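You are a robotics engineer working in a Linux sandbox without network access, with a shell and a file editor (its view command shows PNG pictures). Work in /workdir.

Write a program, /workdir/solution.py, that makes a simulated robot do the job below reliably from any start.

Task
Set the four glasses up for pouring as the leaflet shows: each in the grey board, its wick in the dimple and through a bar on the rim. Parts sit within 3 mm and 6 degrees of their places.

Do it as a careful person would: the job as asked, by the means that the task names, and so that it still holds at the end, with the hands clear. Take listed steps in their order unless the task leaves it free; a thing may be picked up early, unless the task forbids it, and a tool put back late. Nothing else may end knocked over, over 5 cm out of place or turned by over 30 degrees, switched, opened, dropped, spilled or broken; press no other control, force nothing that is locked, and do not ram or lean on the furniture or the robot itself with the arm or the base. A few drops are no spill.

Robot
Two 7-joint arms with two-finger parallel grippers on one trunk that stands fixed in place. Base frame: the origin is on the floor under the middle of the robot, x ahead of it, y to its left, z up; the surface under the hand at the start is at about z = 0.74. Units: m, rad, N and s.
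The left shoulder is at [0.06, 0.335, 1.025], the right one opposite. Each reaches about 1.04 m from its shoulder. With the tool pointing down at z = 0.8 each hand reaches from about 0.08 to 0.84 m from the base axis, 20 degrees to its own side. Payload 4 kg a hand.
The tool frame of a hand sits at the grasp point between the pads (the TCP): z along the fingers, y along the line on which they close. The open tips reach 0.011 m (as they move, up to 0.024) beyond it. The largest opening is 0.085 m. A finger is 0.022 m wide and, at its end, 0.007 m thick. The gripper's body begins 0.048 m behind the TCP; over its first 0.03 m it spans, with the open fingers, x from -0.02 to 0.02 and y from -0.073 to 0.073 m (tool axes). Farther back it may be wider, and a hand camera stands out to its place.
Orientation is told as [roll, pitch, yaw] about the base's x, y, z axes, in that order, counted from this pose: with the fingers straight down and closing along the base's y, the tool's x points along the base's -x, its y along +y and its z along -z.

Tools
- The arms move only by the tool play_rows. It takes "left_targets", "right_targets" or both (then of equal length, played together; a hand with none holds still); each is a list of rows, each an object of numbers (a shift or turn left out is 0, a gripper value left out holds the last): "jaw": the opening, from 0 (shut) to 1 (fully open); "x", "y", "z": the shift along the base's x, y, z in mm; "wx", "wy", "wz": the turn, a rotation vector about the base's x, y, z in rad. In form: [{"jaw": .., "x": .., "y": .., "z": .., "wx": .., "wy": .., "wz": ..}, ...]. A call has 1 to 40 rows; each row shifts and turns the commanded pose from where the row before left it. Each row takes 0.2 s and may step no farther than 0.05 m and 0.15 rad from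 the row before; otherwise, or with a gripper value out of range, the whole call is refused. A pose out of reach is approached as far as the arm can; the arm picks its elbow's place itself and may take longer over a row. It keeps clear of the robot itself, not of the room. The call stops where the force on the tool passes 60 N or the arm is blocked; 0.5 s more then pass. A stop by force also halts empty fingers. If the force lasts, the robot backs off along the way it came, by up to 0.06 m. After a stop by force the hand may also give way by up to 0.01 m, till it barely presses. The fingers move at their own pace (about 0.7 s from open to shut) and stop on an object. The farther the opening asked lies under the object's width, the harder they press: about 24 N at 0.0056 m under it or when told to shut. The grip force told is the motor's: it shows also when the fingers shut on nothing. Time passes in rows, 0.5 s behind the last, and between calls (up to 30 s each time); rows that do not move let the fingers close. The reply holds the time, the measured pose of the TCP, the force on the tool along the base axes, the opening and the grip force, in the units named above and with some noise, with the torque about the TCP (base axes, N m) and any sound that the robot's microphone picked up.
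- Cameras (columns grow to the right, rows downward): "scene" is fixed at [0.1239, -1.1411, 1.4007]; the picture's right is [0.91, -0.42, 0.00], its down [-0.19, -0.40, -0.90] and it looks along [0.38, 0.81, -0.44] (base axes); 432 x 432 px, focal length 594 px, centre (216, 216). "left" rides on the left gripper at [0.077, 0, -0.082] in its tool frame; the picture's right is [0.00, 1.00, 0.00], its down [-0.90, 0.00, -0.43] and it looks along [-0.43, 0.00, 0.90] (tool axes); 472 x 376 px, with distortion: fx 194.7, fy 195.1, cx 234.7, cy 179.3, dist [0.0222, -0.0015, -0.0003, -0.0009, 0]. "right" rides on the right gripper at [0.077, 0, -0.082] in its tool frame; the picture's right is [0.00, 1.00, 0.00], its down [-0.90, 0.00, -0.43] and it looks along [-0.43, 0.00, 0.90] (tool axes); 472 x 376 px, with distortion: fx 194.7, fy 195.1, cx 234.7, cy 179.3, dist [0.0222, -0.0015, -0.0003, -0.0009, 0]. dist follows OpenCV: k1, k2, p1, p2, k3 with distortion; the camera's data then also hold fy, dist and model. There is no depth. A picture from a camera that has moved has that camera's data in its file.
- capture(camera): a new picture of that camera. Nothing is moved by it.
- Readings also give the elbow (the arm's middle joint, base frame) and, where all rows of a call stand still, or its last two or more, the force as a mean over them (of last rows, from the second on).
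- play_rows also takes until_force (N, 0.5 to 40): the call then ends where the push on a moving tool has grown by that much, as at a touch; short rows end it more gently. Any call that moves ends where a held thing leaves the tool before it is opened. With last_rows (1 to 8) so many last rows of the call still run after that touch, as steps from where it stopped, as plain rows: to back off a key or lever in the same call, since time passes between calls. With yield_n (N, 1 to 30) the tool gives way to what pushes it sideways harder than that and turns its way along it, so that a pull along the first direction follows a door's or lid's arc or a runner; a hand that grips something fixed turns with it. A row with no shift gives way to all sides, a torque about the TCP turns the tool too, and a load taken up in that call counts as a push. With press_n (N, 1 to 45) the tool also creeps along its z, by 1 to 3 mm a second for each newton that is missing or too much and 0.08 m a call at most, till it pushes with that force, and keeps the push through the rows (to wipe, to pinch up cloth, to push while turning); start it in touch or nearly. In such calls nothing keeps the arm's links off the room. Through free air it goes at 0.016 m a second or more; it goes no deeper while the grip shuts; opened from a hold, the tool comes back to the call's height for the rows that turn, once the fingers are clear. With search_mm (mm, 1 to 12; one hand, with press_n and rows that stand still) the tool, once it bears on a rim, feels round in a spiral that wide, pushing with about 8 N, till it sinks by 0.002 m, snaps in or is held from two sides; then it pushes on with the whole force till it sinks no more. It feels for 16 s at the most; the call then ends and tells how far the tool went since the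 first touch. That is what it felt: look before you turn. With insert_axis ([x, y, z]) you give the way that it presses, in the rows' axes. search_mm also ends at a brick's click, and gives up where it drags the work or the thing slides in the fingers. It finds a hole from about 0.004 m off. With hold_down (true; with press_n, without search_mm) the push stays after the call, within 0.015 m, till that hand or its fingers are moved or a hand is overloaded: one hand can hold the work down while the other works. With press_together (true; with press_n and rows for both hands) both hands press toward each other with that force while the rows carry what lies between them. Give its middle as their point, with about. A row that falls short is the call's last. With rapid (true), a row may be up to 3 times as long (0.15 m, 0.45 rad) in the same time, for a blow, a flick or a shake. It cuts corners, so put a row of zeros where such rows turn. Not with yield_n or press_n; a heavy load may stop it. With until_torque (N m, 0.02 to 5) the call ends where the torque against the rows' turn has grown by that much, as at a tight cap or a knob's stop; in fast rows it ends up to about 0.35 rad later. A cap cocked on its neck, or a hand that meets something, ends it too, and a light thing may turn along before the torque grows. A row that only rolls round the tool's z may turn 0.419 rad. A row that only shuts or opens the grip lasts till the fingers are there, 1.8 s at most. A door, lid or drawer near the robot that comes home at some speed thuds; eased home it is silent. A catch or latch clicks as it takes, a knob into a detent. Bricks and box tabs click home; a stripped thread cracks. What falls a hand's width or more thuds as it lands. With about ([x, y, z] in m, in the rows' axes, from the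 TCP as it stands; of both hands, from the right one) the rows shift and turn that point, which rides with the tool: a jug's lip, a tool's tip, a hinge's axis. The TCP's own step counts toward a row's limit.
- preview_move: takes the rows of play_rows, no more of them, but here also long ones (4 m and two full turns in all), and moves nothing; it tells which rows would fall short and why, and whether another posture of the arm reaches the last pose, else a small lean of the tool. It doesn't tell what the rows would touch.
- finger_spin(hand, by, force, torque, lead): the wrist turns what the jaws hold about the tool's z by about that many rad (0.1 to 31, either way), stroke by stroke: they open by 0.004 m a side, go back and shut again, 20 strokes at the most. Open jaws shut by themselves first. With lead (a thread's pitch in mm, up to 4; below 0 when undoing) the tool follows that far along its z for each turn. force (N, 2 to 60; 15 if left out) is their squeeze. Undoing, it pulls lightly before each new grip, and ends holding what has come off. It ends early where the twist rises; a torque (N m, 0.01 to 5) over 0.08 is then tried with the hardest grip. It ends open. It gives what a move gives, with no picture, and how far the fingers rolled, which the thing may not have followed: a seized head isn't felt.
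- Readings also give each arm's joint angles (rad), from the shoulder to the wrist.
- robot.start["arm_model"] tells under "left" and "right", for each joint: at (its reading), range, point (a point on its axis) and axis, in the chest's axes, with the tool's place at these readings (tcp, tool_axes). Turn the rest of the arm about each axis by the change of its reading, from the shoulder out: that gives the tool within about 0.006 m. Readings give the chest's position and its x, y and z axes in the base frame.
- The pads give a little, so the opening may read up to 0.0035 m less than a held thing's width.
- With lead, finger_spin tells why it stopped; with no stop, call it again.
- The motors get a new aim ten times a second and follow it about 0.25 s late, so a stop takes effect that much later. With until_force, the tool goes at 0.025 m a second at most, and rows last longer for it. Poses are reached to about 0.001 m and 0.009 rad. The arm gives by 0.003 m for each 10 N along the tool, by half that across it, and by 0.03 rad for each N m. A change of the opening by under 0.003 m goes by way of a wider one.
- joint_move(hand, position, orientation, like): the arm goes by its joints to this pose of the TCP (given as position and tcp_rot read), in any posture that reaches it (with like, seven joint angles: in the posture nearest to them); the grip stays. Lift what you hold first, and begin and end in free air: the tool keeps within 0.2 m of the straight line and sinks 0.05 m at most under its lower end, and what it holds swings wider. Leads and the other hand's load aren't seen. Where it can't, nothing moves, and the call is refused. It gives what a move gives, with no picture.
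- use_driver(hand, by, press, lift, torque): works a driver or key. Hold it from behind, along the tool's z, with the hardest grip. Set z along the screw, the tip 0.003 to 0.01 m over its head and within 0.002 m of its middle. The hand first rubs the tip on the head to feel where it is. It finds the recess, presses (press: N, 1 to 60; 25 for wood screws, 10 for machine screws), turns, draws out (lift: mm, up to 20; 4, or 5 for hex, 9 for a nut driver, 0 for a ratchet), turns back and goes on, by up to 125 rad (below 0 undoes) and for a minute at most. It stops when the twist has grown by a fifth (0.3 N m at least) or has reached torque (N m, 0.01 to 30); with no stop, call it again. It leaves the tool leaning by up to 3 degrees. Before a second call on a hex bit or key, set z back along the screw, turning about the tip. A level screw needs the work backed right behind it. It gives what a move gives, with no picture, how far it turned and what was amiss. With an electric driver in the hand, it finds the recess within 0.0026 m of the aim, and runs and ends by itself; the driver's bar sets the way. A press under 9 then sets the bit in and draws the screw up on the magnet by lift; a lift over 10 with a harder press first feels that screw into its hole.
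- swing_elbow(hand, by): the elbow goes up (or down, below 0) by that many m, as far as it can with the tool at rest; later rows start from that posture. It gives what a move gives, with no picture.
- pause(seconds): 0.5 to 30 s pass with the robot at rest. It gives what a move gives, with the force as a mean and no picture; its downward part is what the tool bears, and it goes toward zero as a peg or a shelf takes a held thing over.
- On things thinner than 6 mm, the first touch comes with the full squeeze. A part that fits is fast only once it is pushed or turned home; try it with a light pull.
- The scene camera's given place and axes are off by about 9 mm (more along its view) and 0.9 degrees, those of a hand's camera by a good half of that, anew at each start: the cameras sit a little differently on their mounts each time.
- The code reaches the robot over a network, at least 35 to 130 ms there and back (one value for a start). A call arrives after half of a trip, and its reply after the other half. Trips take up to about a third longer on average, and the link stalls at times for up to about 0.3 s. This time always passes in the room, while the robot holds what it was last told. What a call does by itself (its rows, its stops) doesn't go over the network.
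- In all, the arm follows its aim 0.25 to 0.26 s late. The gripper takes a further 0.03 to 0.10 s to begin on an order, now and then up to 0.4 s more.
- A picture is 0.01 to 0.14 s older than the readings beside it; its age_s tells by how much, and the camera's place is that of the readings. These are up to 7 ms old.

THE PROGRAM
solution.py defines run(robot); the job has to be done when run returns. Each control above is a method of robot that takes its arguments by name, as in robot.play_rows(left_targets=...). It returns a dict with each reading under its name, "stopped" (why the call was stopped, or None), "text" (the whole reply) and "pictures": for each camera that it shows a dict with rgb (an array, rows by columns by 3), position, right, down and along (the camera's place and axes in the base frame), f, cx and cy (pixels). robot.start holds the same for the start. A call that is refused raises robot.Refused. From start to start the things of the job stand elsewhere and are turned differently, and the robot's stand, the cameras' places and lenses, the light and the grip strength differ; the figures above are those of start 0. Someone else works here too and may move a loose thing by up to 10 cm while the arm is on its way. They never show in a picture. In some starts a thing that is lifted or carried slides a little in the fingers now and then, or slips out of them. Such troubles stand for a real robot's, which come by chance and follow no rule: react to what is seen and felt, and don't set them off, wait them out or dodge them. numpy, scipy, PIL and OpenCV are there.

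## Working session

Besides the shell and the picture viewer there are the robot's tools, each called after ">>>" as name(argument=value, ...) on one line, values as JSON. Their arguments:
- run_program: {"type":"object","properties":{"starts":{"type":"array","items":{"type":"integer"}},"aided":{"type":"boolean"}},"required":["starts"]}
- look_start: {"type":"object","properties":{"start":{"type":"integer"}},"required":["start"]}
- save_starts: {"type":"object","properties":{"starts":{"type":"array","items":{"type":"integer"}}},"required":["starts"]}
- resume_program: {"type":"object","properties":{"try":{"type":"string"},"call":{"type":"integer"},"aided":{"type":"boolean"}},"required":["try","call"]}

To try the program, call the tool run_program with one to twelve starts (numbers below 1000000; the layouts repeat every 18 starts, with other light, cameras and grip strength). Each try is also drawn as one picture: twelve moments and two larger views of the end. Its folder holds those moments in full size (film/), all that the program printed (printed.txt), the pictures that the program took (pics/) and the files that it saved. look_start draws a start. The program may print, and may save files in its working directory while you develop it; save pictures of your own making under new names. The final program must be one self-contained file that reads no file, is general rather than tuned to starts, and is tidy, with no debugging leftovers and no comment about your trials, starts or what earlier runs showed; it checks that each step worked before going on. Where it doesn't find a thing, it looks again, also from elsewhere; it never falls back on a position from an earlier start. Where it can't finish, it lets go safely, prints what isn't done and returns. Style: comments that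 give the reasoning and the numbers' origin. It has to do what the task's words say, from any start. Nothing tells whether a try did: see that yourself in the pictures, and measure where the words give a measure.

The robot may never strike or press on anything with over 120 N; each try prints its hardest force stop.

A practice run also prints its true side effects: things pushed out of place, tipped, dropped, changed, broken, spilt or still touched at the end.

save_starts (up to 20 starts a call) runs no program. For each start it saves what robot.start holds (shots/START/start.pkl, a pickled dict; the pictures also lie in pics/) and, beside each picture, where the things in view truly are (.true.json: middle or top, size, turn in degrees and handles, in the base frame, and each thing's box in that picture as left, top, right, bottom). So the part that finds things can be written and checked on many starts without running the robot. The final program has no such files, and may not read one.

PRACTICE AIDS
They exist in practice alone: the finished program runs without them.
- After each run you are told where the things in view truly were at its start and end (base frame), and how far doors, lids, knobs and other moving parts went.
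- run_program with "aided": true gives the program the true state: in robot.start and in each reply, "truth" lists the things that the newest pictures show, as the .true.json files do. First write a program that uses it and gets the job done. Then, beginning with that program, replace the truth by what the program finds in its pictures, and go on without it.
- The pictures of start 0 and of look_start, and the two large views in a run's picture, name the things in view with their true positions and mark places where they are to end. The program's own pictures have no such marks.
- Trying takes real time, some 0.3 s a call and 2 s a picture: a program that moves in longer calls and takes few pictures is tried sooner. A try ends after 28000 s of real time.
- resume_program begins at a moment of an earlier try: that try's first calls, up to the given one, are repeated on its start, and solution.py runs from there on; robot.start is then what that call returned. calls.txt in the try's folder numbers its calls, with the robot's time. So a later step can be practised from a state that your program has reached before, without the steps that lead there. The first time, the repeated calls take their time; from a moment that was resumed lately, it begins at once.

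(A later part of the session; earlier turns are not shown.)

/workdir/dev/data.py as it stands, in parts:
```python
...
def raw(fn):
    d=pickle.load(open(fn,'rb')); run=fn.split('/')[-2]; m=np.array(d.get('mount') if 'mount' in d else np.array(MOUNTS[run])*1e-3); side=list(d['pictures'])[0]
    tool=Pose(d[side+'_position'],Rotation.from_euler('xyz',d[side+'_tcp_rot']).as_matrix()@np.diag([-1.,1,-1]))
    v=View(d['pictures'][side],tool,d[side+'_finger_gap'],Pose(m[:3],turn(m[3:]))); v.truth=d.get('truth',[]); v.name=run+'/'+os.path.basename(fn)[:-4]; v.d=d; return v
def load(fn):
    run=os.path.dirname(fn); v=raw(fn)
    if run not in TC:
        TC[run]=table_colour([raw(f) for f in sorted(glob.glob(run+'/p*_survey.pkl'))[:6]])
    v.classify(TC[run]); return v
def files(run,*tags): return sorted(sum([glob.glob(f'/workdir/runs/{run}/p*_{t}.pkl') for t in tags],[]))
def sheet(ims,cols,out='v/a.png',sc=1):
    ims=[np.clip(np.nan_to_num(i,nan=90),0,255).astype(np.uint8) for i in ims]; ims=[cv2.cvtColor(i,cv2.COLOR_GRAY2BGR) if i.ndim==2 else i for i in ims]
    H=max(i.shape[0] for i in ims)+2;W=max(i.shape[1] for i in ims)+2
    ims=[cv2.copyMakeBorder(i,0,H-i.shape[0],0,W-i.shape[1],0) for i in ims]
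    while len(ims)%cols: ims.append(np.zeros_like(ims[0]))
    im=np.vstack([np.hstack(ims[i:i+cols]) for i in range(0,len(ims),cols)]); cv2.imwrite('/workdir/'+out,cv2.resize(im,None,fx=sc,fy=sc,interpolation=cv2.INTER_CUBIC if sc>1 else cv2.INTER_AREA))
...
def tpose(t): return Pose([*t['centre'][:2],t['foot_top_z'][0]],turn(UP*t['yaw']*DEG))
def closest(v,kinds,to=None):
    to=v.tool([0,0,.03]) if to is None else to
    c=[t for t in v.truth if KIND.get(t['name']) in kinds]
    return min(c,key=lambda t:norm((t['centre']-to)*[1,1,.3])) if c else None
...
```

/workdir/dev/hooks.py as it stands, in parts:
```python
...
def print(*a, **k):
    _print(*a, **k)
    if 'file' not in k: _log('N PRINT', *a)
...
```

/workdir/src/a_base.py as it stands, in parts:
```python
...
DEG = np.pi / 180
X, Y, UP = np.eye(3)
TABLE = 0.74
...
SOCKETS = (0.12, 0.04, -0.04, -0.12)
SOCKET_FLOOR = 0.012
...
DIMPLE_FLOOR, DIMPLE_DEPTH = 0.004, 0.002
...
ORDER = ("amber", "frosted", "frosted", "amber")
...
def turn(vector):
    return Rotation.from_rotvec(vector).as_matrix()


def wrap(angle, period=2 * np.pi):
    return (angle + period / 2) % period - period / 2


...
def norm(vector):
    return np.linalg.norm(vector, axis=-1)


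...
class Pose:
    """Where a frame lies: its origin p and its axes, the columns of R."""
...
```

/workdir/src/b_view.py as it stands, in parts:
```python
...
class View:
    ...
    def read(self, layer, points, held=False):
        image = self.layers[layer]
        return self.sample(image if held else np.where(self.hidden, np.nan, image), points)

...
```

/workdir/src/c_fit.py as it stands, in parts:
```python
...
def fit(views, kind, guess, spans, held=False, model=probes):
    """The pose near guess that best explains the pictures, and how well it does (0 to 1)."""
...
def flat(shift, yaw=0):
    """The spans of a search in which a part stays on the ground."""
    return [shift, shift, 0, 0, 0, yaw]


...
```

```bash
cd /workdir && n=$(grep -n "#1186 " runs/014_start6/log.txt | cut -d: -f1); sed -n "$((n-14)),$((n+16))p" runs/014_start6/log.txt | grep -v "find_upright\| pic " | cut -c1-250; n=$(grep -n "#1042 " runs/014_start12/log.txt | cut -d: -f1); sed -n "$((n-5)),$((n+3))p" runs/014_start12/log.txt | grep -v "find_upright\| pic " | cut -c1-250
```

```text
   #1173 play_ n=1 t=1856.1 [ 528.9 -393.   830.8] [74.4 14.8 -0.4] gap=34.5 F=[-0.6, -0.3, 0.5] J=[-0.9  0.9 -1.1  1.7  0.7  0.9  1. ]  cmd [-1.4 -0.2  0. ] 
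   #1174 play_ n=2 t=1859.0 [ 530.7 -394.9  773.1] [74.9 14.9  0.2] gap=34.5 F=[-0.1, -0.4, 0.4] J=[-0.9  1.  -1.   1.7  0.8  0.8  0.9]  cmd [ -0.1  -0.8 -56.6] 
N refind bar [ 530.2 -389.4  740. ] tilt 0 d=0.2 q=0.66 err [ 0.2 -0.4  0.5] ttilt 0 dyaw 0.2
   #1177 play_ n=3 t=1861.3 [ 527.4 -393.2  773.1] [74.9 14.9  0.2] gap=34.5 F=[0.1, -0.8, -0.5] J=[-0.9  1.  -1.   1.8  0.8  0.8  0.9]  cmd [-1.8  1.3 -1.2] 
   #1178 play_ n=3 t=1862.5 [ 528.2 -393.6  772. ] [74.9 14.9  0.2] gap=34.5 F=[-0.2, -0.1, -0.6] J=[-0.9  1.  -1.   1.7  0.8  0.8  0.9]  cmd [ 1.6 -0.5 -0.9] 
   #1179 play_ n=3 t=1863.6 [ 530.2 -393.5  772. ] [74.9 14.9  0.2] gap=34.5 F=[-0.6, 0.5, 0.0] J=[-0.9  1.  -1.   1.7  0.8  0.8  0.9]  cmd [ 0.8 -0.1  0.2] 
   #1180 play_ n=3 t=1864.8 [ 527.9 -393.5  772.7] [74.9 14.9  0.2] gap=34.5 F=[-0.5, -0.2, 0.7] J=[-0.9  1.  -1.   1.8  0.8  0.8  0.9]  cmd [-1.2 -0.2  0.2] 
   #1181 play_ n=1 t=1865.9 [ 528.  -393.4  772.7] [74.8 15.4  0.1] gap=17.8 F=[0.0, -0.3, -0.5] J=[-0.9  1.  -1.   1.8  0.8  0.8  0.9]  cmd [0 0 0] 
   #1182 play_ n=4 t=1867.3 [ 528.7 -394.3  797.9] [74.8 15.4  0.1] gap=17.8 F=[-0.1, -0.4, 0.3] J=[-0.9  1.  -1.   1.7  0.7  0.8  1. ]  cmd [ 0.  0. 25.] HELD bar [ 0.2  0.  -0.7] tilt 0
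   #1183 play_ n=20 t=1872.7 [ 725.3 -259.9  908.7] [-0.3 14.7  0.1] gap=17.8 F=[-0.3, -0.5, -0.7] J=[-0.1  0.9 -0.5  1.1  0.5  1.  -0.4]  cmd [198.  134.2 111.4] HELD bar [-0.4 -0.1  0.5] tilt 1
N look_at_load bar [ 730.8 -260.4  882. ] tilt 0 d=12.4 q=0.54 err [ 1.9 -0.4  6.5] ttilt 1 dyaw -0.3
N PRINT Setback: the bar has slid in the fingers
   #1186 play_ n=18 t=1878.2 [ 728.1 -406.9  785.8] [-0.4 15.  -0.1] gap=17.8 F=[-0.4, 0.0, -0.1] J=[-0.4  1.  -0.5  1.3  0.6  0.7 -0.3]  cmd [   1.  -147.6 -122. ] HELD bar [-1.7  0.4 -6.8] tilt 0
   #1187 play_ n=12 t=1880.5 [ 728.5 -407.2  773. ] [-0.4 15.1 -0.1] gap=17.8 F=[-0.4, -0.9, -0.2] J=[-0.4  1.  -0.5  1.3  0.6  0.7 -0.3] stopped in row 9 (right hand): the force on the tool changed cmd [  0.    0.  -23.3] HELD bar [-1.1  0.7 -6.1] t
   #1188 play_ n=1 t=1881.5 [ 727.5 -407.5  772.7] [ 0.  15.  -0.1] gap=30.3 F=[0.1, -0.5, -0.1] J=[-0.4  1.  -0.5  1.3  0.6  0.7 -0.3]  cmd [0 0 0] HELD bar [-0.1  0.9 -6.7] tilt 0
   #1189 play_ n=2 t=1883.2 [ 728.5 -405.1  827.8] [ 0.1 15.  -0.1] gap=30.3 F=[-0.9, -0.3, -0.9] J=[-0.4  1.  -0.5  1.2  0.6  0.8 -0.2]  cmd [ 0.  0. 55.] 
   #1190 play_ n=14 t=1886.7 [ 457.9 -252.4 1029.3] [-0.1 25.3  0. ] gap=30.3 F=[0.6, 0.0, 0.2] J=[-0.5  0.  -0.8  2.   0.2  0.7 -0.4]  cmd [-268.5  155.1  202.2] 
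   #1191 play_ n=5 t=1889.0 [ 460.8 -424.1 1031. ] [-0.1 25.   0. ] gap=84.5 F=[-1.2, 0.1, 0.5] J=[-0.8  0.  -0.4  2.  -0.2  0.7  0.5]  cmd [   0.9 -172.6    0.7] 
   #1194 play_ n=8 t=1892.5 [ 458.5 -165.5 1030.8] [-0.1 24.9 -0.1] gap=84.5 F=[-0.1, -0.2, 0.5] J=[-0.2  0.1 -0.8  1.9  0.5  0.8 -0.9]  cmd [ -2.  259.2  -0.9] 
   #1197 play_ n=8 t=1896.5 [ 459.7   95.  1030.5] [ 0.3 24.8  0. ] gap=84.5 F=[0.1, -0.2, -0.5] J=[ 0.6  0.6 -0.7  1.3  0.8  1.3 -1.4]  cmd [  0.4 260.5  -0.7] 
   #1200 play_ n=7 t=1899.5 [ 676.7   84.7 1030.1] [-0.2 25.   0.1] gap=84.5 F=[0.1, 0.1, 0.9] J=[ 0.5  1.  -0.7  0.6  0.9  1.4 -0.9]  cmd [219.  -10.   -0.8] 
   #1203 play_ n=8 t=1902.8 [ 681.3 -164.4 1030.2] [-0.1 24.8 -0.1] gap=84.5 F=[-0.2, 0.5, 0.8] J=[-0.1  0.7 -0.8  1.3  0.8  1.1 -0.8]  cmd [   2. -249.    0.] 
   #1206 play_ n=8 t=1906.8 [ 681.  -422.6 1027.8] [-0.1 24.8 -0.1] gap=84.5 F=[0.4, 0.4, -0.4] J=[-0.7  0.7 -0.9  1.3  0.6  1.  -0.3]  cmd [  -2.7 -260.4   -0.3] 
N refind bar [ 529.6 -404.4  740. ] tilt 0 d=0.3 q=0.58 err [1.6 0.6 0.5] ttilt 0 dyaw -0.5
   #1039 play_ n=3 t=1692.1 [ 526.8 -407.6  771.8] [49.1 15.   0.2] gap=34.2 F=[0.1, -0.6, -0.6] J=[-0.8  0.9 -0.8  1.9  0.8  0.6  0.5]  cmd [-0.6  0.3 -1.9] 
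   #1040 play_ n=1 t=1693.2 [ 526.2 -408.2  771.7] [49.1 15.   0.1] gap=17.9 F=[-0.8, 0.3, 0.1] J=[-0.8  0.9 -0.8  1.9  0.8  0.6  0.5]  cmd [0 0 0] 
   #1041 play_ n=4 t=1694.6 [ 526.4 -407.6  796.8] [49.2 15.   0.1] gap=17.9 F=[0.1, -0.1, 0.1] J=[-0.9  0.9 -0.9  1.9  0.7  0.6  0.5]  cmd [ 0.  0. 25.] HELD bar [-0.7 -1.3  0.4] tilt 0
   #1042 play_ n=23 t=1699.8 [ 676.2 -130.9  907.5] [ 0.3 14.9  0. ] gap=17.9 F=[0.0, 0.0, 0.4] J=[ 0.1  0.8 -0.5  1.2  0.5  1.  -0.7]  cmd [148.6 276.6 110.4] HELD bar [-1.3 -0.1 -2.3] tilt 0
N look_at_load bar [ 682.4 -130.9  875.6] tilt 0 d=6.1 q=0.54 err [2.4 0.1 2.1] ttilt 0 dyaw 0.4
N measure_glass frosted [ 680.6 -161.5  752. ] tilt 0 d=0.7 q=0.43 err [ 0.6 -0.5  0. ] ttilt 0
```

```bash
cd /workdir && cat > dev/tslot.py <<'EOF'
exec(open('dev/data.py').read())
import collections
def pairs(run):
    f=files(run,'inspect'); seen=collections.Counter()
    for a,b in zip(f[::2],f[1::2]):
        ra,rb=raw(a),raw(b); mid=(ra.camera.p+rb.camera.p)/2-[-.05,0,.24]
        ra.truth=ra.truth+rb.truth
        B=closest(ra,('board',),mid); B=tpose(B); B=Pose([*B.p[:2],TABLE],B.R if B.R[1,0]<0 else B.R@turn(UP*np.pi))
        i=int(np.argmin([norm((B([-s,0,0])-mid)[:2]) for s in SOCKETS])); sock=B@Pose([-SOCKETS[i],0,SOCKET_FLOOR])
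        near=lambda k,r:(lambda t:t if t and norm((t['centre']-sock.p)[:2])<r else None)(closest(ra,k,sock.p+UP*.04))
        g,w,bb=near(('amber','frosted'),.02),near(('wick',),.025),near(('bar',),.03)
        key=(i,bool(g),w and w['tilt'],bb and (bb['tilt'],round(wrap(bb['yaw']-B.yaw/DEG-90,180))))
        seen[key]+=1
        if seen[key]<=1: yield [load(a),load(b)],ORDER[i],sock,g,w,bb,key
if __name__=='__main__':
  for run in sys.argv[1:]:
    for vs,kind,sock,g,w,bb,key in pairs(run):
        P,q=fit(vs,kind,sock,flat(.003)); D=Pose(P(UP*DIMPLE_FLOOR))
        W,qw=fit(vs,'wick',D,[0,0,0,.04,.04,0],model=stub_probes)
        seat=Pose(P(UP*.052),sock.R@turn(UP*np.pi/2)); Bp,qb=fit(vs,'bar',seat,flat(.004,.15))
        print(vs[0].name[4:20],kind[0],key,f'g{q:.2f} w{qw:.2f} b{qb:.2f} d{norm(Bp.p-seat.p)*1e3:.1f} y{wrap(Bp.yaw-seat.yaw)/DEG:.1f}', (np.round((bb['centre']-g['centre'])*1e3,1) if bb and g else ''))
EOF
export OMP_NUM_THREADS=1; time python3 dev/tslot.py 014_start6 014_start8 014_start10 014_start12
```

```text
start6/p017_insp a (0, True, None, None) g0.38 w0.15 b0.04 d2.4 y2.2 
start6/p023_insp f (1, True, None, None) g0.49 w0.06 b0.05 d5.1 y6.7 
start6/p029_insp f (2, True, None, None) g0.47 w0.08 b0.04 d1.3 y-3.2 
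start6/p035_insp a (3, True, None, None) g0.40 w0.12 b0.08 d7.3 y-8.4 
start6/p040_insp a (0, True, 0, None) g0.40 w0.78 b0.03 d0.8 y-7.6 
start6/p045_insp f (1, True, 0, None) g0.47 w0.68 b0.03 d1.7 y-6.1 
start6/p050_insp f (2, True, 0, None) g0.49 w0.70 b0.05 d2.6 y11.9 
start6/p055_insp a (3, True, 0, None) g0.44 w0.77 b0.02 d1.9 y6.2 Traceback (most recent call last):
  File "/workdir/dev/tslot.py", line 21, in <module>
    print(vs[0].name[4:20],kind[0],key,f'g{q:.2f} w{qw:.2f} b{qb:.2f} d{norm(Bp.p-seat.p)*1e3:.1f} y{wrap(Bp.yaw-seat.yaw)/DEG:.1f}', (np.round((bb['centre']-g['centre'])*1e3,1) if bb and g else ''))
                                                                                                                                                 ~~~~~~~~~~~~^~~~~~~~~~~~
TypeError: unsupported operand type(s) for -: 'list' and 'list'

real	0m5.258s
user	0m3.274s
sys	0m0.237s
```

```bash
cd /workdir && sed -i "s/np.round((bb\['centre'\]-g\['centre'\])\*1e3,1)/np.round(np.subtract(bb['centre'],g['centre'])*1e3,1)/" dev/tslot.py && export OMP_NUM_THREADS=1; time python3 dev/tslot.py 014_start6 014_start8 014_start10 014_start12
```

```text
start6/p017_insp a (0, True, None, None) g0.38 w0.15 b0.04 d2.4 y2.2 
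start6/p023_insp f (1, True, None, None) g0.49 w0.06 b0.05 d5.1 y6.7 
start6/p029_insp f (2, True, None, None) g0.47 w0.08 b0.04 d1.3 y-3.2 
start6/p035_insp a (3, True, None, None) g0.40 w0.12 b0.08 d7.3 y-8.4 
start6/p040_insp a (0, True, 0, None) g0.40 w0.78 b0.03 d0.8 y-7.6 
start6/p045_insp f (1, True, 0, None) g0.47 w0.68 b0.03 d1.7 y-6.1 
start6/p050_insp f (2, True, 0, None) g0.49 w0.70 b0.05 d2.6 y11.9 
start6/p055_insp a (3, True, 0, None) g0.44 w0.77 b0.02 d1.9 y6.2 
start6/p060_insp a (0, True, 0, (0, 0)) g0.27 w0.77 b0.64 d1.0 y-0.4 [ 0. -1. 30.]
start6/p149_insp f (1, True, 1, (0, 0)) g0.25 w0.62 b0.66 d2.0 y0.2 [-1.  2. 30.]
start6/p238_insp f (2, True, 0, (0, 0)) g0.30 w0.66 b0.67 d0.8 y0.3 [-1. -1. 30.]
start8/p017_insp a (0, True, None, None) g0.46 w0.14 b0.02 d1.3 y-0.3 
start8/p023_insp f (1, True, None, None) g0.48 w0.17 b0.04 d2.8 y5.9 
start8/p029_insp f (2, True, None, None) g0.47 w0.10 b0.04 d2.9 y4.9 
start8/p047_insp a (3, False, None, None) g-0.02 w0.15 b0.00 d2.5 y-1.3 
start8/p053_insp a (3, True, None, None) g0.46 w0.14 b0.03 d2.3 y-0.7 
start8/p058_insp a (0, True, 0, None) g0.53 w0.77 b0.02 d3.0 y-0.2 
start8/p063_insp f (1, True, 0, None) g0.48 w0.66 b0.09 d9.1 y3.0 
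start8/p068_insp f (2, True, 0, None) g0.47 w0.67 b0.03 d2.8 y0.7 
start8/p073_insp a (3, True, 0, None) g0.51 w0.77 b0.03 d3.0 y0.3 
start8/p078_insp a (0, True, 0, (0, 0)) g0.32 w0.76 b0.67 d2.4 y0.5 [ 0.  0. 30.]
start8/p167_insp f (1, True, 0, (0, 0)) g0.32 w0.64 b0.69 d0.3 y0.2 [-1.  0. 30.]
start8/p256_insp f (2, True, 1, (0, 0)) g0.30 w0.64 b0.69 d2.4 y0.0 [ 0.  2. 30.]
start8/p362_insp a (3, True, 0, (0, 0)) g0.31 w0.77 b0.67 d1.4 y-0.2 [ 0.  0. 30.]
start10/p017_ins a (0, True, None, None) g0.47 w0.18 b0.07 d7.5 y5.1 
start10/p023_ins f (1, True, None, None) g0.45 w0.15 b0.05 d4.3 y9.6 
start10/p029_ins f (2, True, None, None) g0.47 w0.12 b0.04 d3.7 y8.2 
start10/p035_ins a (3, True, None, None) g0.44 w0.18 b0.09 d8.9 y-0.2 
start10/p040_ins f (1, True, 0, None) g0.46 w0.61 b0.02 d0.3 y-3.1 
start10/p045_ins f (2, True, 0, None) g0.46 w0.64 b0.04 d2.9 y-0.2 
start10/p066_ins a (3, True, 0, None) g0.42 w0.79 b0.08 d8.0 y-1.1 
start10/p071_ins a (0, False, None, None) g0.00 w0.05 b-0.00 d2.5 y0.6 
start10/p147_ins f (1, True, 0, (0, 0)) g0.31 w0.61 b0.62 d0.9 y-0.2 [ 1.  0. 30.]
start10/p250_ins f (2, True, 1, (0, 0)) g0.32 w0.62 b0.60 d1.5 y0.1 [-1. -1. 30.]
start10/p342_ins a (3, True, 1, (0, 0)) g0.30 w0.78 b0.61 d1.9 y0.1 [-1. -2. 30.]
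start12/p017_ins a (0, True, None, None) g0.36 w0.14 b0.04 d1.6 y4.7 
start12/p023_ins f (1, True, None, None) g0.48 w0.16 b0.04 d2.2 y-2.7 
start12/p029_ins f (2, True, None, None) g0.49 w0.12 b0.03 d1.3 y-2.9 
start12/p035_ins a (3, True, None, None) g0.33 w0.17 b0.06 d2.0 y4.2 
start12/p096_ins a (0, True, 0, None) g0.41 w0.75 b0.07 d8.0 y-0.6 
start12/p101_ins f (1, True, 0, None) g0.47 w0.61 b0.02 d0.8 y-2.5 
start12/p106_ins f (2, True, 0, None) g0.49 w0.62 b0.03 d3.4 y-4.6 
start12/p111_ins a (3, True, 0, None) g0.40 w0.77 b0.07 d3.8 y-3.2 
start12/p116_ins a (0, True, 0, (0, 0)) g0.27 w0.74 b0.63 d0.4 y0.0 [ 0.  0. 30.]
start12/p221_ins f (1, True, 0, (0, 0)) g0.29 w0.60 b0.63 d0.7 y0.0 [-1. -1. 30.]
start12/p296_ins f (2, True, 0, (0, 0)) g0.28 w0.63 b0.64 d0.7 y0.2 [ 0. -1. 30.]
start12/p395_ins f (2, True, 28, (23, 15)) g0.39 w0.11 b0.16 d8.0 y-7.6 [18. 14. 31.]
start12/p450_ins a (3, True, 0, (0, 1)) g0.24 w0.76 b0.62 d1.4 y0.7 [ 1.  1. 30.]
start12/p462_ins f (2, True, 28, (22, 15)) g0.40 w0.10 b0.18 d10.5 y-4.8 [18. 14. 31.]
real	0m15.714s
user	0m14.160s
sys	0m0.719s
```

```bash
cd /workdir && for r in 014_start6 014_start8 014_start10 014_start12; do grep -n "N touch_down bar" runs/$r/log.txt | cut -d: -f1 | head -4 | while read n; do echo "== $r $n"; sed -n "$((n-16)),$((n+1))p" runs/$r/log.txt | grep -v " pic " | awk '/look_at_load|measure_glass/{print; next} {a[NR]=$0} END{for(i=NR-3;i<=NR;i++) if(a[i]!="") print a[i]}' | sed -E 's/J=\[[^]]*\]//; s/play_ n=//; s/t=[0-9.]+ //; s/stopped.*changed/STOP/' | cut -c1-170; done; done | head -120
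```

```text
== 014_start6 338
N look_at_load bar [731.6 -80.6 862.7] tilt 0 d=4.4 q=0.59 err [ 0.7 -0.6  0.2] ttilt 0 dyaw -0.1
N measure_glass amber [731.8 -50.7 752. ] tilt 0 d=1.3 q=0.44 err [ 1.8 -0.7 -0. ] ttilt 0
   #300 3 [727.9 -50.7 846.1] [-0.1 14.9  0.1] gap=18.0 F=[1.2, 0.2, -0.2]   cmd [0.1 0.9 0.2] HELD bar [-0.2 -0.3 -2.4] tilt 0
   #301 6 [727.5 -50.9 839.3] [-0.1 14.9  0.1] gap=18.0 F=[0.5, -0.5, -0.2]  STOP cmd [  0.    0.  -11.9] HELD bar [-0.8 -0.1 -1.6] tilt 0
N touch_down bar 2.1
   #302 1 [727.5 -50.9 839.3] [-0.1 14.9  0.1] gap=29.9 F=[-0.5, 0.0, 0.0]   cmd [0 0 0] HELD bar [-0.8 -0.1 -2.6] tilt 0
== 014_start6 698
N look_at_load bar [ 730.2 -161.5  861.4] tilt 0 d=2.6 q=0.38 err [ 0.3 -0.5 -2.1] ttilt 1 dyaw 0.0
N measure_glass frosted [ 729.6 -129.6  752. ] tilt 0 d=0.5 q=0.82 err [-0.4  0.4  0. ] ttilt 0
   #599 11 [ 729.8 -128.8  836.7] [90.  14.8 -0.2] gap=67.9 F=[0.7, 0.2, -0.2]   cmd [  0.    0.5 -41.1] HELD bar [ 0.1  0.2 -0.8] tilt 1
   #600 7 [ 729.3 -128.4  829. ] [90.  14.9 -0.2] gap=67.9 F=[0.0, 0.4, 0.7]  STOP cmd [  0.    0.  -12.3] HELD bar [-0.4  0.8 -1.1] tilt 1
N touch_down bar 1.6
   #601 1 [ 729.3 -128.4  828.8] [90.  14.8 -0.2] gap=80.8 F=[-0.9, -0.9, 0.3]   cmd [0 0 0] HELD bar [-0.4  0.8 -1.9] tilt 0
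== 014_start6 1037
N look_at_load bar [ 730.3 -181.2  876.4] tilt 0 d=6.7 q=0.58 err [ 1.3 -0.2  0.9] ttilt 1 dyaw 0.0
N measure_glass frosted [ 729.3 -210.3  752. ] tilt 0 d=0.5 q=0.48 err [-0.7 -0.3  0. ] ttilt 0
   #895 3 [ 725.4 -210.6  845.4] [ 0.  14.9  0. ] gap=18.0 F=[-0.7, -0.2, -0.2]   cmd [-0.8 -0.4 -0.1] HELD bar [-0.3 -0.4  0.5] tilt 1
   #896 6 [ 725.2 -210.5  836.8] [ 0.  14.9  0. ] gap=18.0 F=[-0.1, -0.4, 0.7]  STOP cmd [  0.   0. -12.] HELD bar [-0.1 -0.5  0.1] tilt 1
N touch_down bar 0.4
   #897 1 [ 725.2 -210.5  836.7] [ 0.  14.9  0. ] gap=30.6 F=[-0.5, -0.1, -0.7]   cmd [0 0 0] HELD bar [-0.1 -0.5 -0.8] tilt 0
== 014_start8 434
N look_at_load bar [632.4 -29.5 867.7] tilt 0 d=7.9 q=0.58 err [3.4 0.5 1.2] ttilt 0 dyaw -0.0
N measure_glass amber [630.1   0.  752. ] tilt 0 d=0.6 q=0.53 err [1.1 1.  0. ] ttilt 0
   #373 3 [624.8  -0.4 844.2] [ 0.1 15.1  0.1] gap=18.0 F=[0.4, -0.1, -0.9]   cmd [-0.1 -0.6 -0.5] HELD bar [-0.7  0.3 -0.3] tilt 0
   #374 6 [625.1  -1.3 835.2] [ 0.1 15.1  0.1] gap=18.0 F=[0.2, 0.2, 0.7]  STOP cmd [  0.    0.  -11.8] HELD bar [-1.   0.2 -0.3] tilt 0
N touch_down bar -0.2
   #375 1 [625.1  -1.3 835.4] [ 0.1 15.1  0.1] gap=30.2 F=[0.2, 0.2, 0.4]   cmd [0 0 0] HELD bar [-1.   0.2 -0.5] tilt 0
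== 014_start8 819
N measure_glass frosted [630.  -80.2 752. ] tilt 0 d=0.6 q=0.46 err [0.  0.8 0. ] ttilt 0
   #677 11 [625.3 -80.5 845. ] [ 0.1 15.2  0. ] gap=18.2 F=[0.1, 0.5, -0.5]   cmd [ -0.4  -0.4 -41.3] HELD bar [-1.1 -0.5 -0.2] tilt 1
   #678 6 [625.  -80.2 836.3] [ 0.1 15.2  0. ] gap=18.2 F=[0.7, 0.0, 0.0]  STOP cmd [  0.    0.  -11.7] HELD bar [-1.8  0.2  0.5] tilt 0
N touch_down bar 0.0
   #679 1 [624.9 -80.2 836.3] [ 0.1 15.2  0. ] gap=30.5 F=[1.0, -0.2, 0.2]   cmd [0 0 0] HELD bar [-1.7  0.2 -0.5] tilt 0
== 014_start8 1177
N look_at_load bar [ 632.8 -130.7  877.5] tilt 0 d=8.4 q=0.58 err [3.8 0.3 2. ] ttilt 0 dyaw -0.6
N measure_glass frosted [ 631.7 -159.4  752. ] tilt 0 d=1.9 q=0.45 err [1.7 1.6 0. ] ttilt 0
   #973 11 [ 627.8 -158.8  844.8] [-0.  15.1 -0.4] gap=18.0 F=[0.2, -0.3, -0.5]   cmd [ -0.3   0.1 -41.2] HELD bar [-1.9 -0.  -0.1] tilt 0
   #974 6 [ 628.7 -158.9  836. ] [-0.  15.1 -0.4] gap=18.0 F=[0.2, 0.7, 0.0]  STOP cmd [  0.    0.  -11.6] HELD bar [-1.8  0.1  0.7] tilt 0
N touch_down bar -0.2
   #975 1 [ 628.6 -158.8  835.9] [-0.  15.1 -0.4] gap=30.3 F=[-0.1, 0.7, -0.2]   cmd [0 0 0] HELD bar [-1.7 -0.  -0.2] tilt 0
== 014_start8 1518
N look_at_load bar [ 634.5 -208.3  874.5] tilt 0 d=6.4 q=0.58 err [ 3.5 -0.3  3. ] ttilt 0 dyaw 0.2
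N measure_glass amber [ 632.1 -239.1  752. ] tilt 0 d=0.8 q=0.55 err [ 1.1 -0.1  0. ] ttilt 0
   #1269 11 [ 627.4 -239.4  845.4] [ 0.1 15.1 -0.2] gap=17.9 F=[-0.1, -0.6, 0.4]   cmd [  0.2   0.  -40.7] HELD bar [-1.3  0.5 -2.4] tilt 0
   #1270 6 [ 627.7 -239.4  839.6] [ 0.2 15.  -0.1] gap=17.9 F=[0.2, 0.0, 0.5]  STOP cmd [  0.    0.  -11.9] HELD bar [-1.6  0.4 -2.6] tilt 0
N touch_down bar 3.1
N PRINT Setback: the bar does not settle on the rim
== 014_start10 395
N look_at_load bar [731.8 -81.7 867. ] tilt 0 d=8.1 q=0.55 err [1.7 0.3 2.5] ttilt 0 dyaw 0.0
N measure_glass amber [729.9 -50.7 752. ] tilt 0 d=0.7 q=0.55 err [-0.1  0.3  0. ] ttilt 0
   #344 3 [724.5 -51.  843.4] [ 0.  15.2  0.2] gap=17.9 F=[0.1, 0.7, 0.2]   cmd [-0.7 -0.  -0. ] HELD bar [-0.7 -0.1  0.5] tilt 0
   #345 6 [724.8 -51.  835.5] [ 0.2 15.3  0.2] gap=17.9 F=[1.1, 0.4, 2.7]   cmd [  0.   0. -11.] HELD bar [-0.1 -0.1  0.4] tilt 0
N touch_down bar 0.1
   #346 1 [725.  -51.2 834.1] [ 0.1 14.8  0. ] gap=29.9 F=[0.1, -0.5, -0.9]   cmd [0 0 0] HELD bar [-2.1 -0.8  2.8] tilt 1
== 014_start10 711
N look_at_load bar [ 729.2 -161.2  864.7] tilt 0 d=8.4 q=0.57 err [ 2.2 -0.2  2.2] ttilt 0 dyaw 0.0
N measure_glass frosted [ 729.3 -130.1  752. ] tilt 0 d=0.2 q=0.48 err [-0.7 -0.1  0. ] ttilt 0
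   #597 3 [ 725.3 -129.8  846.6] [ 0.  14.7 -0.2] gap=18.1 F=[0.4, 0.2, -0.6]   cmd [ 1.8  0.3 -0.2] HELD bar [-0.7 -0.1  0.4] tilt 0
   #598 7 [ 726.9 -130.1  837.5] [ 0.  14.7 -0.2] gap=18.1 F=[-0.9, 0.1, 0.4]  STOP cmd [  0.    0.  -12.1] HELD bar [-0.3  0.2  0.5] tilt 0
N touch_down bar -0.0
   #599 1 [ 726.4 -129.   837.2] [ 0.  14.7 -0.2] gap=30.3 F=[0.4, -0.5, 0.5]   cmd [0 0 0] HELD bar [ 0.2 -0.9 -0.2] tilt 0
== 014_start10 1127
N look_at_load bar [ 730.9 -181.6  875.6] tilt 0 d=8.3 q=0.56 err [ 1.9 -0.6  2.1] ttilt 0 dyaw 0.1
N measure_glass frosted [ 730.3 -210.7  752. ] tilt 0 d=0.2 q=0.45 err [-0.7  0.3  0. ] ttilt 0
   #945 11 [ 726.  -211.2  844.1] [ 0.1 15.   0.1] gap=17.9 F=[0.1, 0.3, 0.2]   cmd [  0.    0.2 -41.2] HELD bar [-1.2  0.1  0.3] tilt 0
   #946 6 [ 726.5 -211.7  836. ] [ 0.1 15.   0.1] gap=17.9 F=[1.0, 0.0, 0.6]  STOP cmd [  0.    0.  -11.2] HELD bar [-0.7 -0.4 -0.6] tilt 0
N touch_down bar 0.1
   #947 1 [ 726.4 -211.7  835.9] [ 0.1 15.   0.1] gap=30.3 F=[0.2, 0.0, 0.0]   cmd [0 0 0] HELD bar [-0.6 -0.4 -0.5] tilt 0
== 014_start10 1485
N look_at_load bar [ 732.3 -261.1  879.6] tilt 0 d=8.1 q=0.54 err [ 2.3 -0.1  2.1] ttilt 0 dyaw -0.0
N measure_glass amber [ 730.1 -290.3  752. ] tilt 0 d=0.3 q=0.45 err [-0.9 -0.3  0. ] ttilt 0
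   #1258 3 [ 726.5 -290.6  845.6] [-0.  14.9  0.1] gap=17.8 F=[0.0, 0.2, 0.6]   cmd [ 0.1 -1.   0.9] HELD bar [-0.6 -0.4  0.3] tilt 0
   #1259 7 [ 726.6 -291.6  836.4] [-0.  14.9  0.1] gap=17.8 F=[-0.6, -0.2, 0.6]  STOP cmd [  0.    0.  -12.2] HELD bar [-0.7 -0.4  0.5] tilt 0
N touch_down bar -0.0
   #1260 1 [ 726.6 -291.6  836.4] [-0.  14.9  0.1] gap=30.3 F=[1.0, 0.9, 0.5]   cmd [0 0 0] HELD bar [-0.7 -0.4 -0.5] tilt 0
== 014_start12 547
N look_at_load bar [682.3 -31.4 865.4] tilt 0 d=7.7 q=0.56 err [ 2.3 -0.4  0.9] ttilt 1 dyaw 0.2
N measure_glass amber [681.7  -0.9 752. ] tilt 0 d=0.4 q=0.49 err [ 0.7 -0.9  0. ] ttilt 0
   #458 3 [676.9  -0.8 844.4] [ 0.3 15.1  0.2] gap=17.9 F=[0.4, 0.3, -0.5]   cmd [-0.6  0.6 -0.6] HELD bar [-0.5 -0.3  0.1] tilt 0
   #459 6 [677.2  -0.4 835.8] [ 0.3 15.1  0.2] gap=17.9 F=[-1.0, 0.0, -0.2]  STOP cmd [  0.    0.  -11.4] HELD bar [-0.8  0.3  0.7] tilt 0
N touch_down bar -0.2
   #460 1 [677.1  -0.3 835.7] [ 0.3 15.1  0.2] gap=30.4 F=[1.0, -0.4, -0.2]   cmd [0 0 0] HELD bar [-0.7  0.2 -0.2] tilt 0
== 014_start12 979
N look_at_load bar [ 683.4 -111.3  868.1] tilt 0 d=8.3 q=0.54 err [ 2.4 -0.2  1.6] ttilt 0 dyaw -0.1
N measure_glass frosted [680.6 -81.  752. ] tilt 0 d=0.4 q=0.36 err [-0.4 -1.   0. ] ttilt 0
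   #802 11 [675.6 -80.5 845. ] [ 0.1 14.9 -0.1] gap=18.0 F=[0.2, 0.6, -0.5]   cmd [ -0.4   0.1 -40.6] HELD bar [-0.4 -0.5  0.5] tilt 0
   #803 6 [675.9 -80.6 835.7] [-0.1 15.  -0.1] gap=18.0 F=[0.2, -0.5, 0.0]  STOP cmd [  0.   0. -12.] HELD bar [-0.7 -0.3  0.8] tilt 0
N touch_down bar -0.3
   #804 1 [675.9 -80.6 835.6] [-0.1 15.  -0.1] gap=30.5 F=[-0.3, -0.2, -0.1]   cmd [0 0 0] HELD bar [-0.7 -0.3 -0.1] tilt 0
== 014_start12 1271
N look_at_load bar [ 682.4 -130.9  875.6] tilt 0 d=6.1 q=0.54 err [2.4 0.1 2.1] ttilt 0 dyaw 0.4
N measure_glass frosted [ 680.6 -161.5  752. ] tilt 0 d=0.7 q=0.43 err [ 0.6 -0.5  0. ] ttilt 0
   #1049 3 [ 675.1 -161.3  845. ] [ 0.3 14.9  0.1] gap=17.9 F=[0.0, 0.5, 0.5]   cmd [-0.   0.8 -0.2] HELD bar [-1.2  0.2 -1.8] tilt 0
   #1050 7 [ 675.7 -161.9  837.5] [ 0.3 14.9  0.1] gap=17.9 F=[-0.5, -0.1, 0.4]  STOP cmd [  0.    0.  -12.3] HELD bar [-0.8 -0.2 -1.3] tilt 0
N touch_down bar 1.8
   #1051 1 [ 675.5 -160.7  837.5] [-0.1 14.8  0.1] gap=30.7 F=[1.1, -0.2, 0.1]   cmd [0 0 0] HELD bar [-0.5 -1.3 -2.3] tilt 0
== 014_start12 1870
N look_at_load bar [ 680.7 -206.6  863.9] tilt 0 d=5.0 q=0.33 err [ 0.7  3.4 -1.6] ttilt 1 dyaw -1.0
N measure_glass amber [ 681.4 -239.   752. ] tilt 0 d=1.9 q=0.36 err [0.4 1.  0. ] ttilt 0
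   #1576 11 [ 681.4 -238.   835.6] [90.  14.8  0.2] gap=67.9 F=[0.6, -0.3, -1.0]   cmd [  0.3   0.4 -40.6] HELD bar [-0.3 -0.1 -0.2] tilt 1
   #1577 6 [ 681.9 -238.2  827. ] [90.  14.8  0.2] gap=67.9 F=[0.3, 0.2, 1.2]  STOP cmd [  0.    0.  -11.7] HELD bar [0.2 0.1 0.4] tilt 1
N touch_down bar 0.1
   #1578 1 [ 681.8 -238.2  827. ] [90.  14.8  0.2] gap=80.7 F=[0.5, 0.1, -1.0]   cmd [0 0 0] HELD bar [ 0.3  0.1 -0.6] tilt 0
```

```bash
cd /workdir && n=$(grep -n "ttilt 2[0-9]" runs/014_start12/log.txt | head -1 | cut -d: -f1); echo $n; sed -n "$((n-110)),$((n+2))p" runs/014_start12/log.txt | grep -v " pic \|find_upright" | sed -E 's/J=\[[^]]*\]//; s/play_ n=//; s/t=[0-9.]+ //; s/stopped.*changed/STOP/' | cut -c1-170 | head -75
```

```text
1628
N PRINT Setback: no frosted glass shows within reach
   #1277 10 [ 459.1 -249.4 1029.9] [ 0.4 24.8 -0.3] gap=85.2 F=[-0.8, 0.1, 0.2]   cmd [-136.6  110.6  144. ] 
   #1278 6 [ 440.1 -437.4 1030. ] [ 0.  25.   0.3] gap=85.2 F=[-0.5, -1.6, -0.2]   cmd [ -19.6 -186.3    0.1] 
   #1281 8 [ 439.5 -176.  1030.9] [-0.  25.   0.1] gap=85.2 F=[-0.8, 0.7, -0.1]   cmd [ -0.7 261.2  -0.3] 
   #1284 8 [ 439.5   84.4 1029.7] [-0.  25.   0.1] gap=85.2 F=[0.0, -0.5, 1.0]   cmd [ -0.  260.3  -0.9] 
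   #1287 7 [ 659.    73.2 1029.9] [-0.1 24.6 -0.1] gap=85.2 F=[-0.6, 0.4, -0.3]   cmd [220.  -10.1   0.4] 
   #1291 8 [ 657.6 -176.1 1030.5] [ 0. 25.  0.] gap=85.2 F=[1.3, -0.2, -0.3]   cmd [   0.4 -248.6   -0.8] 
   #1295 8 [ 659.6 -434.4 1030.1] [ 0.2 25.1  0. ] gap=85.2 F=[-0.4, -1.2, -0.1]   cmd [   0.7 -260.1   -0.2] 
N find_fixtures rest [ 570.6 -166.2  740. ] tilt 0 d=0.6 q=0.66 err [ 0.6 -0.2  0.5] ttilt 0
N measure_board board [ 680.3 -118.7  740. ] tilt 0 d=3.3 q=0.45 err [0.3 1.3 0.5] ttilt 0 dyaw 0.1
   #1298 25 [ 594.6 -118.5  885. ] [-0.4 25.1 -0.1] gap=85.2 F=[0.1, -0.6, -0.4]   cmd [ -64.7  315.7 -144.8] 
   #1301 17 [594.4 121.5 884. ] [-0.  24.9 -0.2] gap=85.2 F=[-0.3, -0.2, 0.7]   cmd [  0.3 239.7   0. ] 
N read_slot amber [683.4  -1.2 752. ] tilt 0 d=4.1 q=0.26 err [ 2.4 -1.2  0. ] ttilt 0
   #1305 7 [596.5  41.  885.5] [ 0.1 25.   0. ] gap=85.2 F=[-0.4, -0.1, 0.1]   cmd [  1.  -80.2   0.2] 
   #1308 17 [ 595.1 -198.   885.6] [ 0.1 24.8  0.4] gap=85.2 F=[0.2, -0.1, 0.0]   cmd [  -1.2 -240.    -0.3] 
N read_slot frosted [681.5 -80.6 752. ] tilt 0 d=2.3 q=0.30 err [ 0.5 -0.6  0. ] ttilt 0
   #1311 7 [ 594.5 -279.1  885.2] [ 0.2 25.1  0. ] gap=85.2 F=[-0.2, -0.5, -0.4]   cmd [ -0.2 -80.5  -0.6] 
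   #1314 19 [595.  -37.7 884.8] [ 0.  25.  -0.1] gap=85.2 F=[0.8, 0.3, -0.3]   cmd [  0.5 240.3  -0.3] 
N read_slot frosted [ 680.1 -161.3  752. ] tilt 0 d=2.6 q=0.27 err [ 0.1 -0.3  0. ] ttilt 0
   #1317 7 [ 594.6 -119.3  885.7] [ 0.2 25.2 -0.1] gap=85.2 F=[-0.3, -0.7, 0.6]   cmd [  0.5 -80.8   0.4] 
   #1320 17 [ 595.2 -357.9  885.9] [ 0.2 25.1  0. ] gap=85.2 F=[-0.1, -0.4, 0.0]   cmd [   0.7 -239.9   -0.4] 
N read_slot amber [ 681.1 -241.1  752. ] tilt 0 d=2.4 q=0.36 err [ 0.1 -1.1  0. ] ttilt 0
N read_slot wick [ 681.1 -241.1  756. ] tilt 1 d=0.0 q=0.77 err [ 0.3 -0.3  0.5] ttilt 0
N read_slot bar [ 681.8 -241.2  804. ] tilt 0 d=0.7 q=0.05 err [  1.8 -79.2   0.5] ttilt 0 dyaw 6.2
N plan bar [ 778.1 -183.2  740. ] [27.5 15.   0. ] 0.068
   #1323 20 [ 778.5 -184.   821. ] [27.4 14.7  0.3] gap=85.2 F=[-0.1, 0.0, 0.2]   cmd [183.3 175.  -63.5] 
N refind bar [ 778.7 -182.9  740. ] tilt 0 d=0.7 q=0.63 err [0.7 0.1 0.5] ttilt 0 dyaw 0.6
   #1326 1 [ 779.3 -182.4  821.7] [26.7 14.9  0.2] gap=85.2 F=[-0.5, 0.0, 0.5]   cmd [0.5 1.7 0. ] 
   #1327 2 [ 778.9 -182.3  764.5] [26.3 14.9 -0.2] gap=85.2 F=[-0.1, -0.8, 0.0]   cmd [ -0.2  -0.3 -57.1] 
N refind bar [ 778.8 -183.   740. ] tilt 0 d=0.2 q=0.49 err [0.8 0.  0.5] ttilt 0 dyaw 0.3
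   #1330 3 [ 779.6 -183.1  762.7] [26.3 15.  -0.3] gap=85.2 F=[0.8, -1.0, 0.1]   cmd [ 0.3 -0.4 -2.2] 
   #1331 1 [ 779.6 -183.1  762.9] [26.2 15.  -0.3] gap=68.1 F=[-0.9, 0.5, 0.8]   cmd [0 0 0] 
   #1332 4 [ 779.3 -182.4  788.5] [26.3 15.  -0.3] gap=68.1 F=[0.4, -0.2, -0.1]   cmd [ 0.  0. 25.] HELD bar [-1.7 -0.2 -0.1] tilt 0
   #1333 20 [ 681.3 -212.2  887.5] [-89.8  15.2   0.2] gap=68.1 F=[-0.2, -1.2, -0.1]   cmd [-98.3 -29.3  99.4] HELD bar [-0.3  1.6 -0.1] tilt 1
N look_at_load bar [ 681.7 -214.2  863.2] tilt 0 d=5.1 q=0.30 err [ 0.7 -4.2 -2.3] ttilt 1 dyaw -0.8
N PRINT Setback: the bar has shifted in the fingers
   #1336 21 [ 804.7 -215.1  783.6] [-0.3 14.8  0.1] gap=68.1 F=[-0.5, -0.6, -0.5]   cmd [ 123.6   -3.8 -104.9] HELD bar [-2.   0.1 -0.2] tilt 0
   #1337 13 [ 805.4 -215.3  763.2] [-0.3 14.8  0. ] gap=68.1 F=[-1.0, 0.7, 1.0]  stopped in row 13 (right hand): the force on the tool change cmd [  0.    0.  -24.6] HELD
   #1338 1 [ 805.4 -215.3  763.1] [-0.3 14.8  0. ] gap=80.8 F=[0.2, -0.1, 0.0]   cmd [0 0 0] HELD bar [-1.7  0.3 -0.7] tilt 0
   #1339 2 [ 805.1 -215.7  817.9] [-0.3 14.8  0. ] gap=80.8 F=[0.4, 0.3, -0.4]   cmd [ 0.  0. 55.] 
   #1340 16 [ 458.9 -250.8 1029. ] [ 0.  25.2  0.3] gap=80.8 F=[-0.1, -1.0, 0.0]   cmd [-345.1  -34.3  212.1] 
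   #1341 7 [ 465.1 -471.9 1030.7] [ 0.2 24.9 -0.1] gap=84.8 F=[0.9, -0.1, -0.3]   cmd [   6.6 -223.6    1. ] 
   #1344 8 [ 465.4 -214.1 1029.8] [-0.  24.9 -0.2] gap=84.8 F=[0.0, -0.6, -0.4]   cmd [  0.3 257.5  -0.8] 
   #1347 8 [ 464.8   43.8 1028.6] [-0.1 25.   0. ] gap=84.8 F=[-0.9, -1.0, -0.7]   cmd [ -0.1 259.6   0.2] 
   #1350 7 [ 685.7   36.3 1030.1] [-0.  24.8  0. ] gap=84.8 F=[0.3, 0.3, -0.8]   cmd [220.7  -8.3   1.4] 
   #1353 8 [ 684.8 -213.8 1030.4] [ 0. 25.  0.] gap=84.8 F=[0.1, -0.6, 0.6]   cmd [   0.  -250.4   -0.4] 
   #1356 8 [ 687. -474. 1029.] [-0.  25.   0.1] gap=84.8 F=[0.0, -0.3, 0.5]   cmd [   0.7 -260.5   -0.8] 
N find_fixtures rest [ 570.5 -166.3  740. ] tilt 0 d=0.6 q=0.65 err [ 0.5 -0.3  0.5] ttilt 0
N measure_board board [ 680.9 -121.5  740. ] tilt 0 d=1.0 q=0.43 
   #1359 29 [ 593.8 -122.   886.3] [-0.1 25.   0. ] gap=84.8 F=[0.2, -0.2, -0.1]   cmd [ -91.4  352.3 -143.9] 
   #1362 17 [595.6 118.8 884.4] [-0.1 25.   0. ] gap=84.8 F=[-0.3, 0.4, -0.6]   cmd [  1.1 239.8  -1.2] 
N read_slot amber [682.5  -1.5 752. ] tilt 0 d=1.8 q=0.26 err [ 1.5 -1.5  0. ] ttilt 0
   #1365 7 [596.1  38.3 886. ] [ 0.1 25.1  0.1] gap=84.8 F=[-0.1, 0.4, -0.7]   cmd [  0.2 -80.3   0.6] 
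   #1368 19 [ 595.  -201.1  885.4] [ 0.1 25.   0.1] gap=84.8 F=[-0.2, -0.4, -0.1]   cmd [  -0.3 -240.2   -0.5] 
N read_slot frosted [681.8 -80.8 752. ] tilt 0 d=1.3 q=0.30 err [ 0.8 -0.8  0. ] ttilt 0
   #1371 7 [ 596.8 -282.1  885.6] [-0.  25.   0.1] gap=84.8 F=[0.4, 0.4, -0.2]   cmd [  0.5 -80.4  -0.2] 
   #1374 19 [595.1 -41.3 886.8] [ 0.4 25.   0.1] gap=84.8 F=[-0.2, 0.4, -0.1]   cmd [ -1.1 240.5  -0.2] 
N read_slot frosted [ 678.7 -160.4  752. ] tilt 0 d=2.5 q=0.39 err [-0.3 -0.4  0. ] ttilt 0
N read_slot wick [ 678.7 -160.4  756. ] tilt 2 d=0.0 q=0.11 err [-13.   -8.5   1.5] ttilt 28
   #1377 7 [ 595.3 -121.   884.6] [ 0.  24.9  0. ] gap=84.8 F=[-0.4, -0.1, -0.3]   cmd [  0.9 -80.3  -1.5] 
```

```bash
cd /workdir && cat > dev/t2.py <<'EOF'
exec(open('dev/data.py').read())
ims=[]
def pick(run,tag,cond,k=0):
    out=[]
    for f in files(run,tag):
        v=raw(f)
        if cond(v): out.append(f)
        if len(out)>k: return load(f)
vs=[pick('014_start8','look_at_load',lambda v:.016<v.gap<.02),pick('014_start12','look_at_load',lambda v:v.gap>.06),pick('014_start6','look_at_load',lambda v:v.gap>.06),pick('014_start12','refind',lambda v:v.gap>.08,1),load('runs/014_start10/p071_inspect.pkl')]
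for v in vs:
    c=(slice(130,320),slice(130,340)) if 'inspect' not in v.name else (slice(110,300),slice(100,310))
    l=v.layers
    ims+=[v.rgb[c][...,::-1],(128-l['blue'][c]*400),(l['yellow'][c]*300),(128+(l['red'][c])*400), 128+l['light'][c]*120]
sheet(ims,5,sc=1.25)
EOF
python3 dev/t2.py
```

```text
(no output)
```

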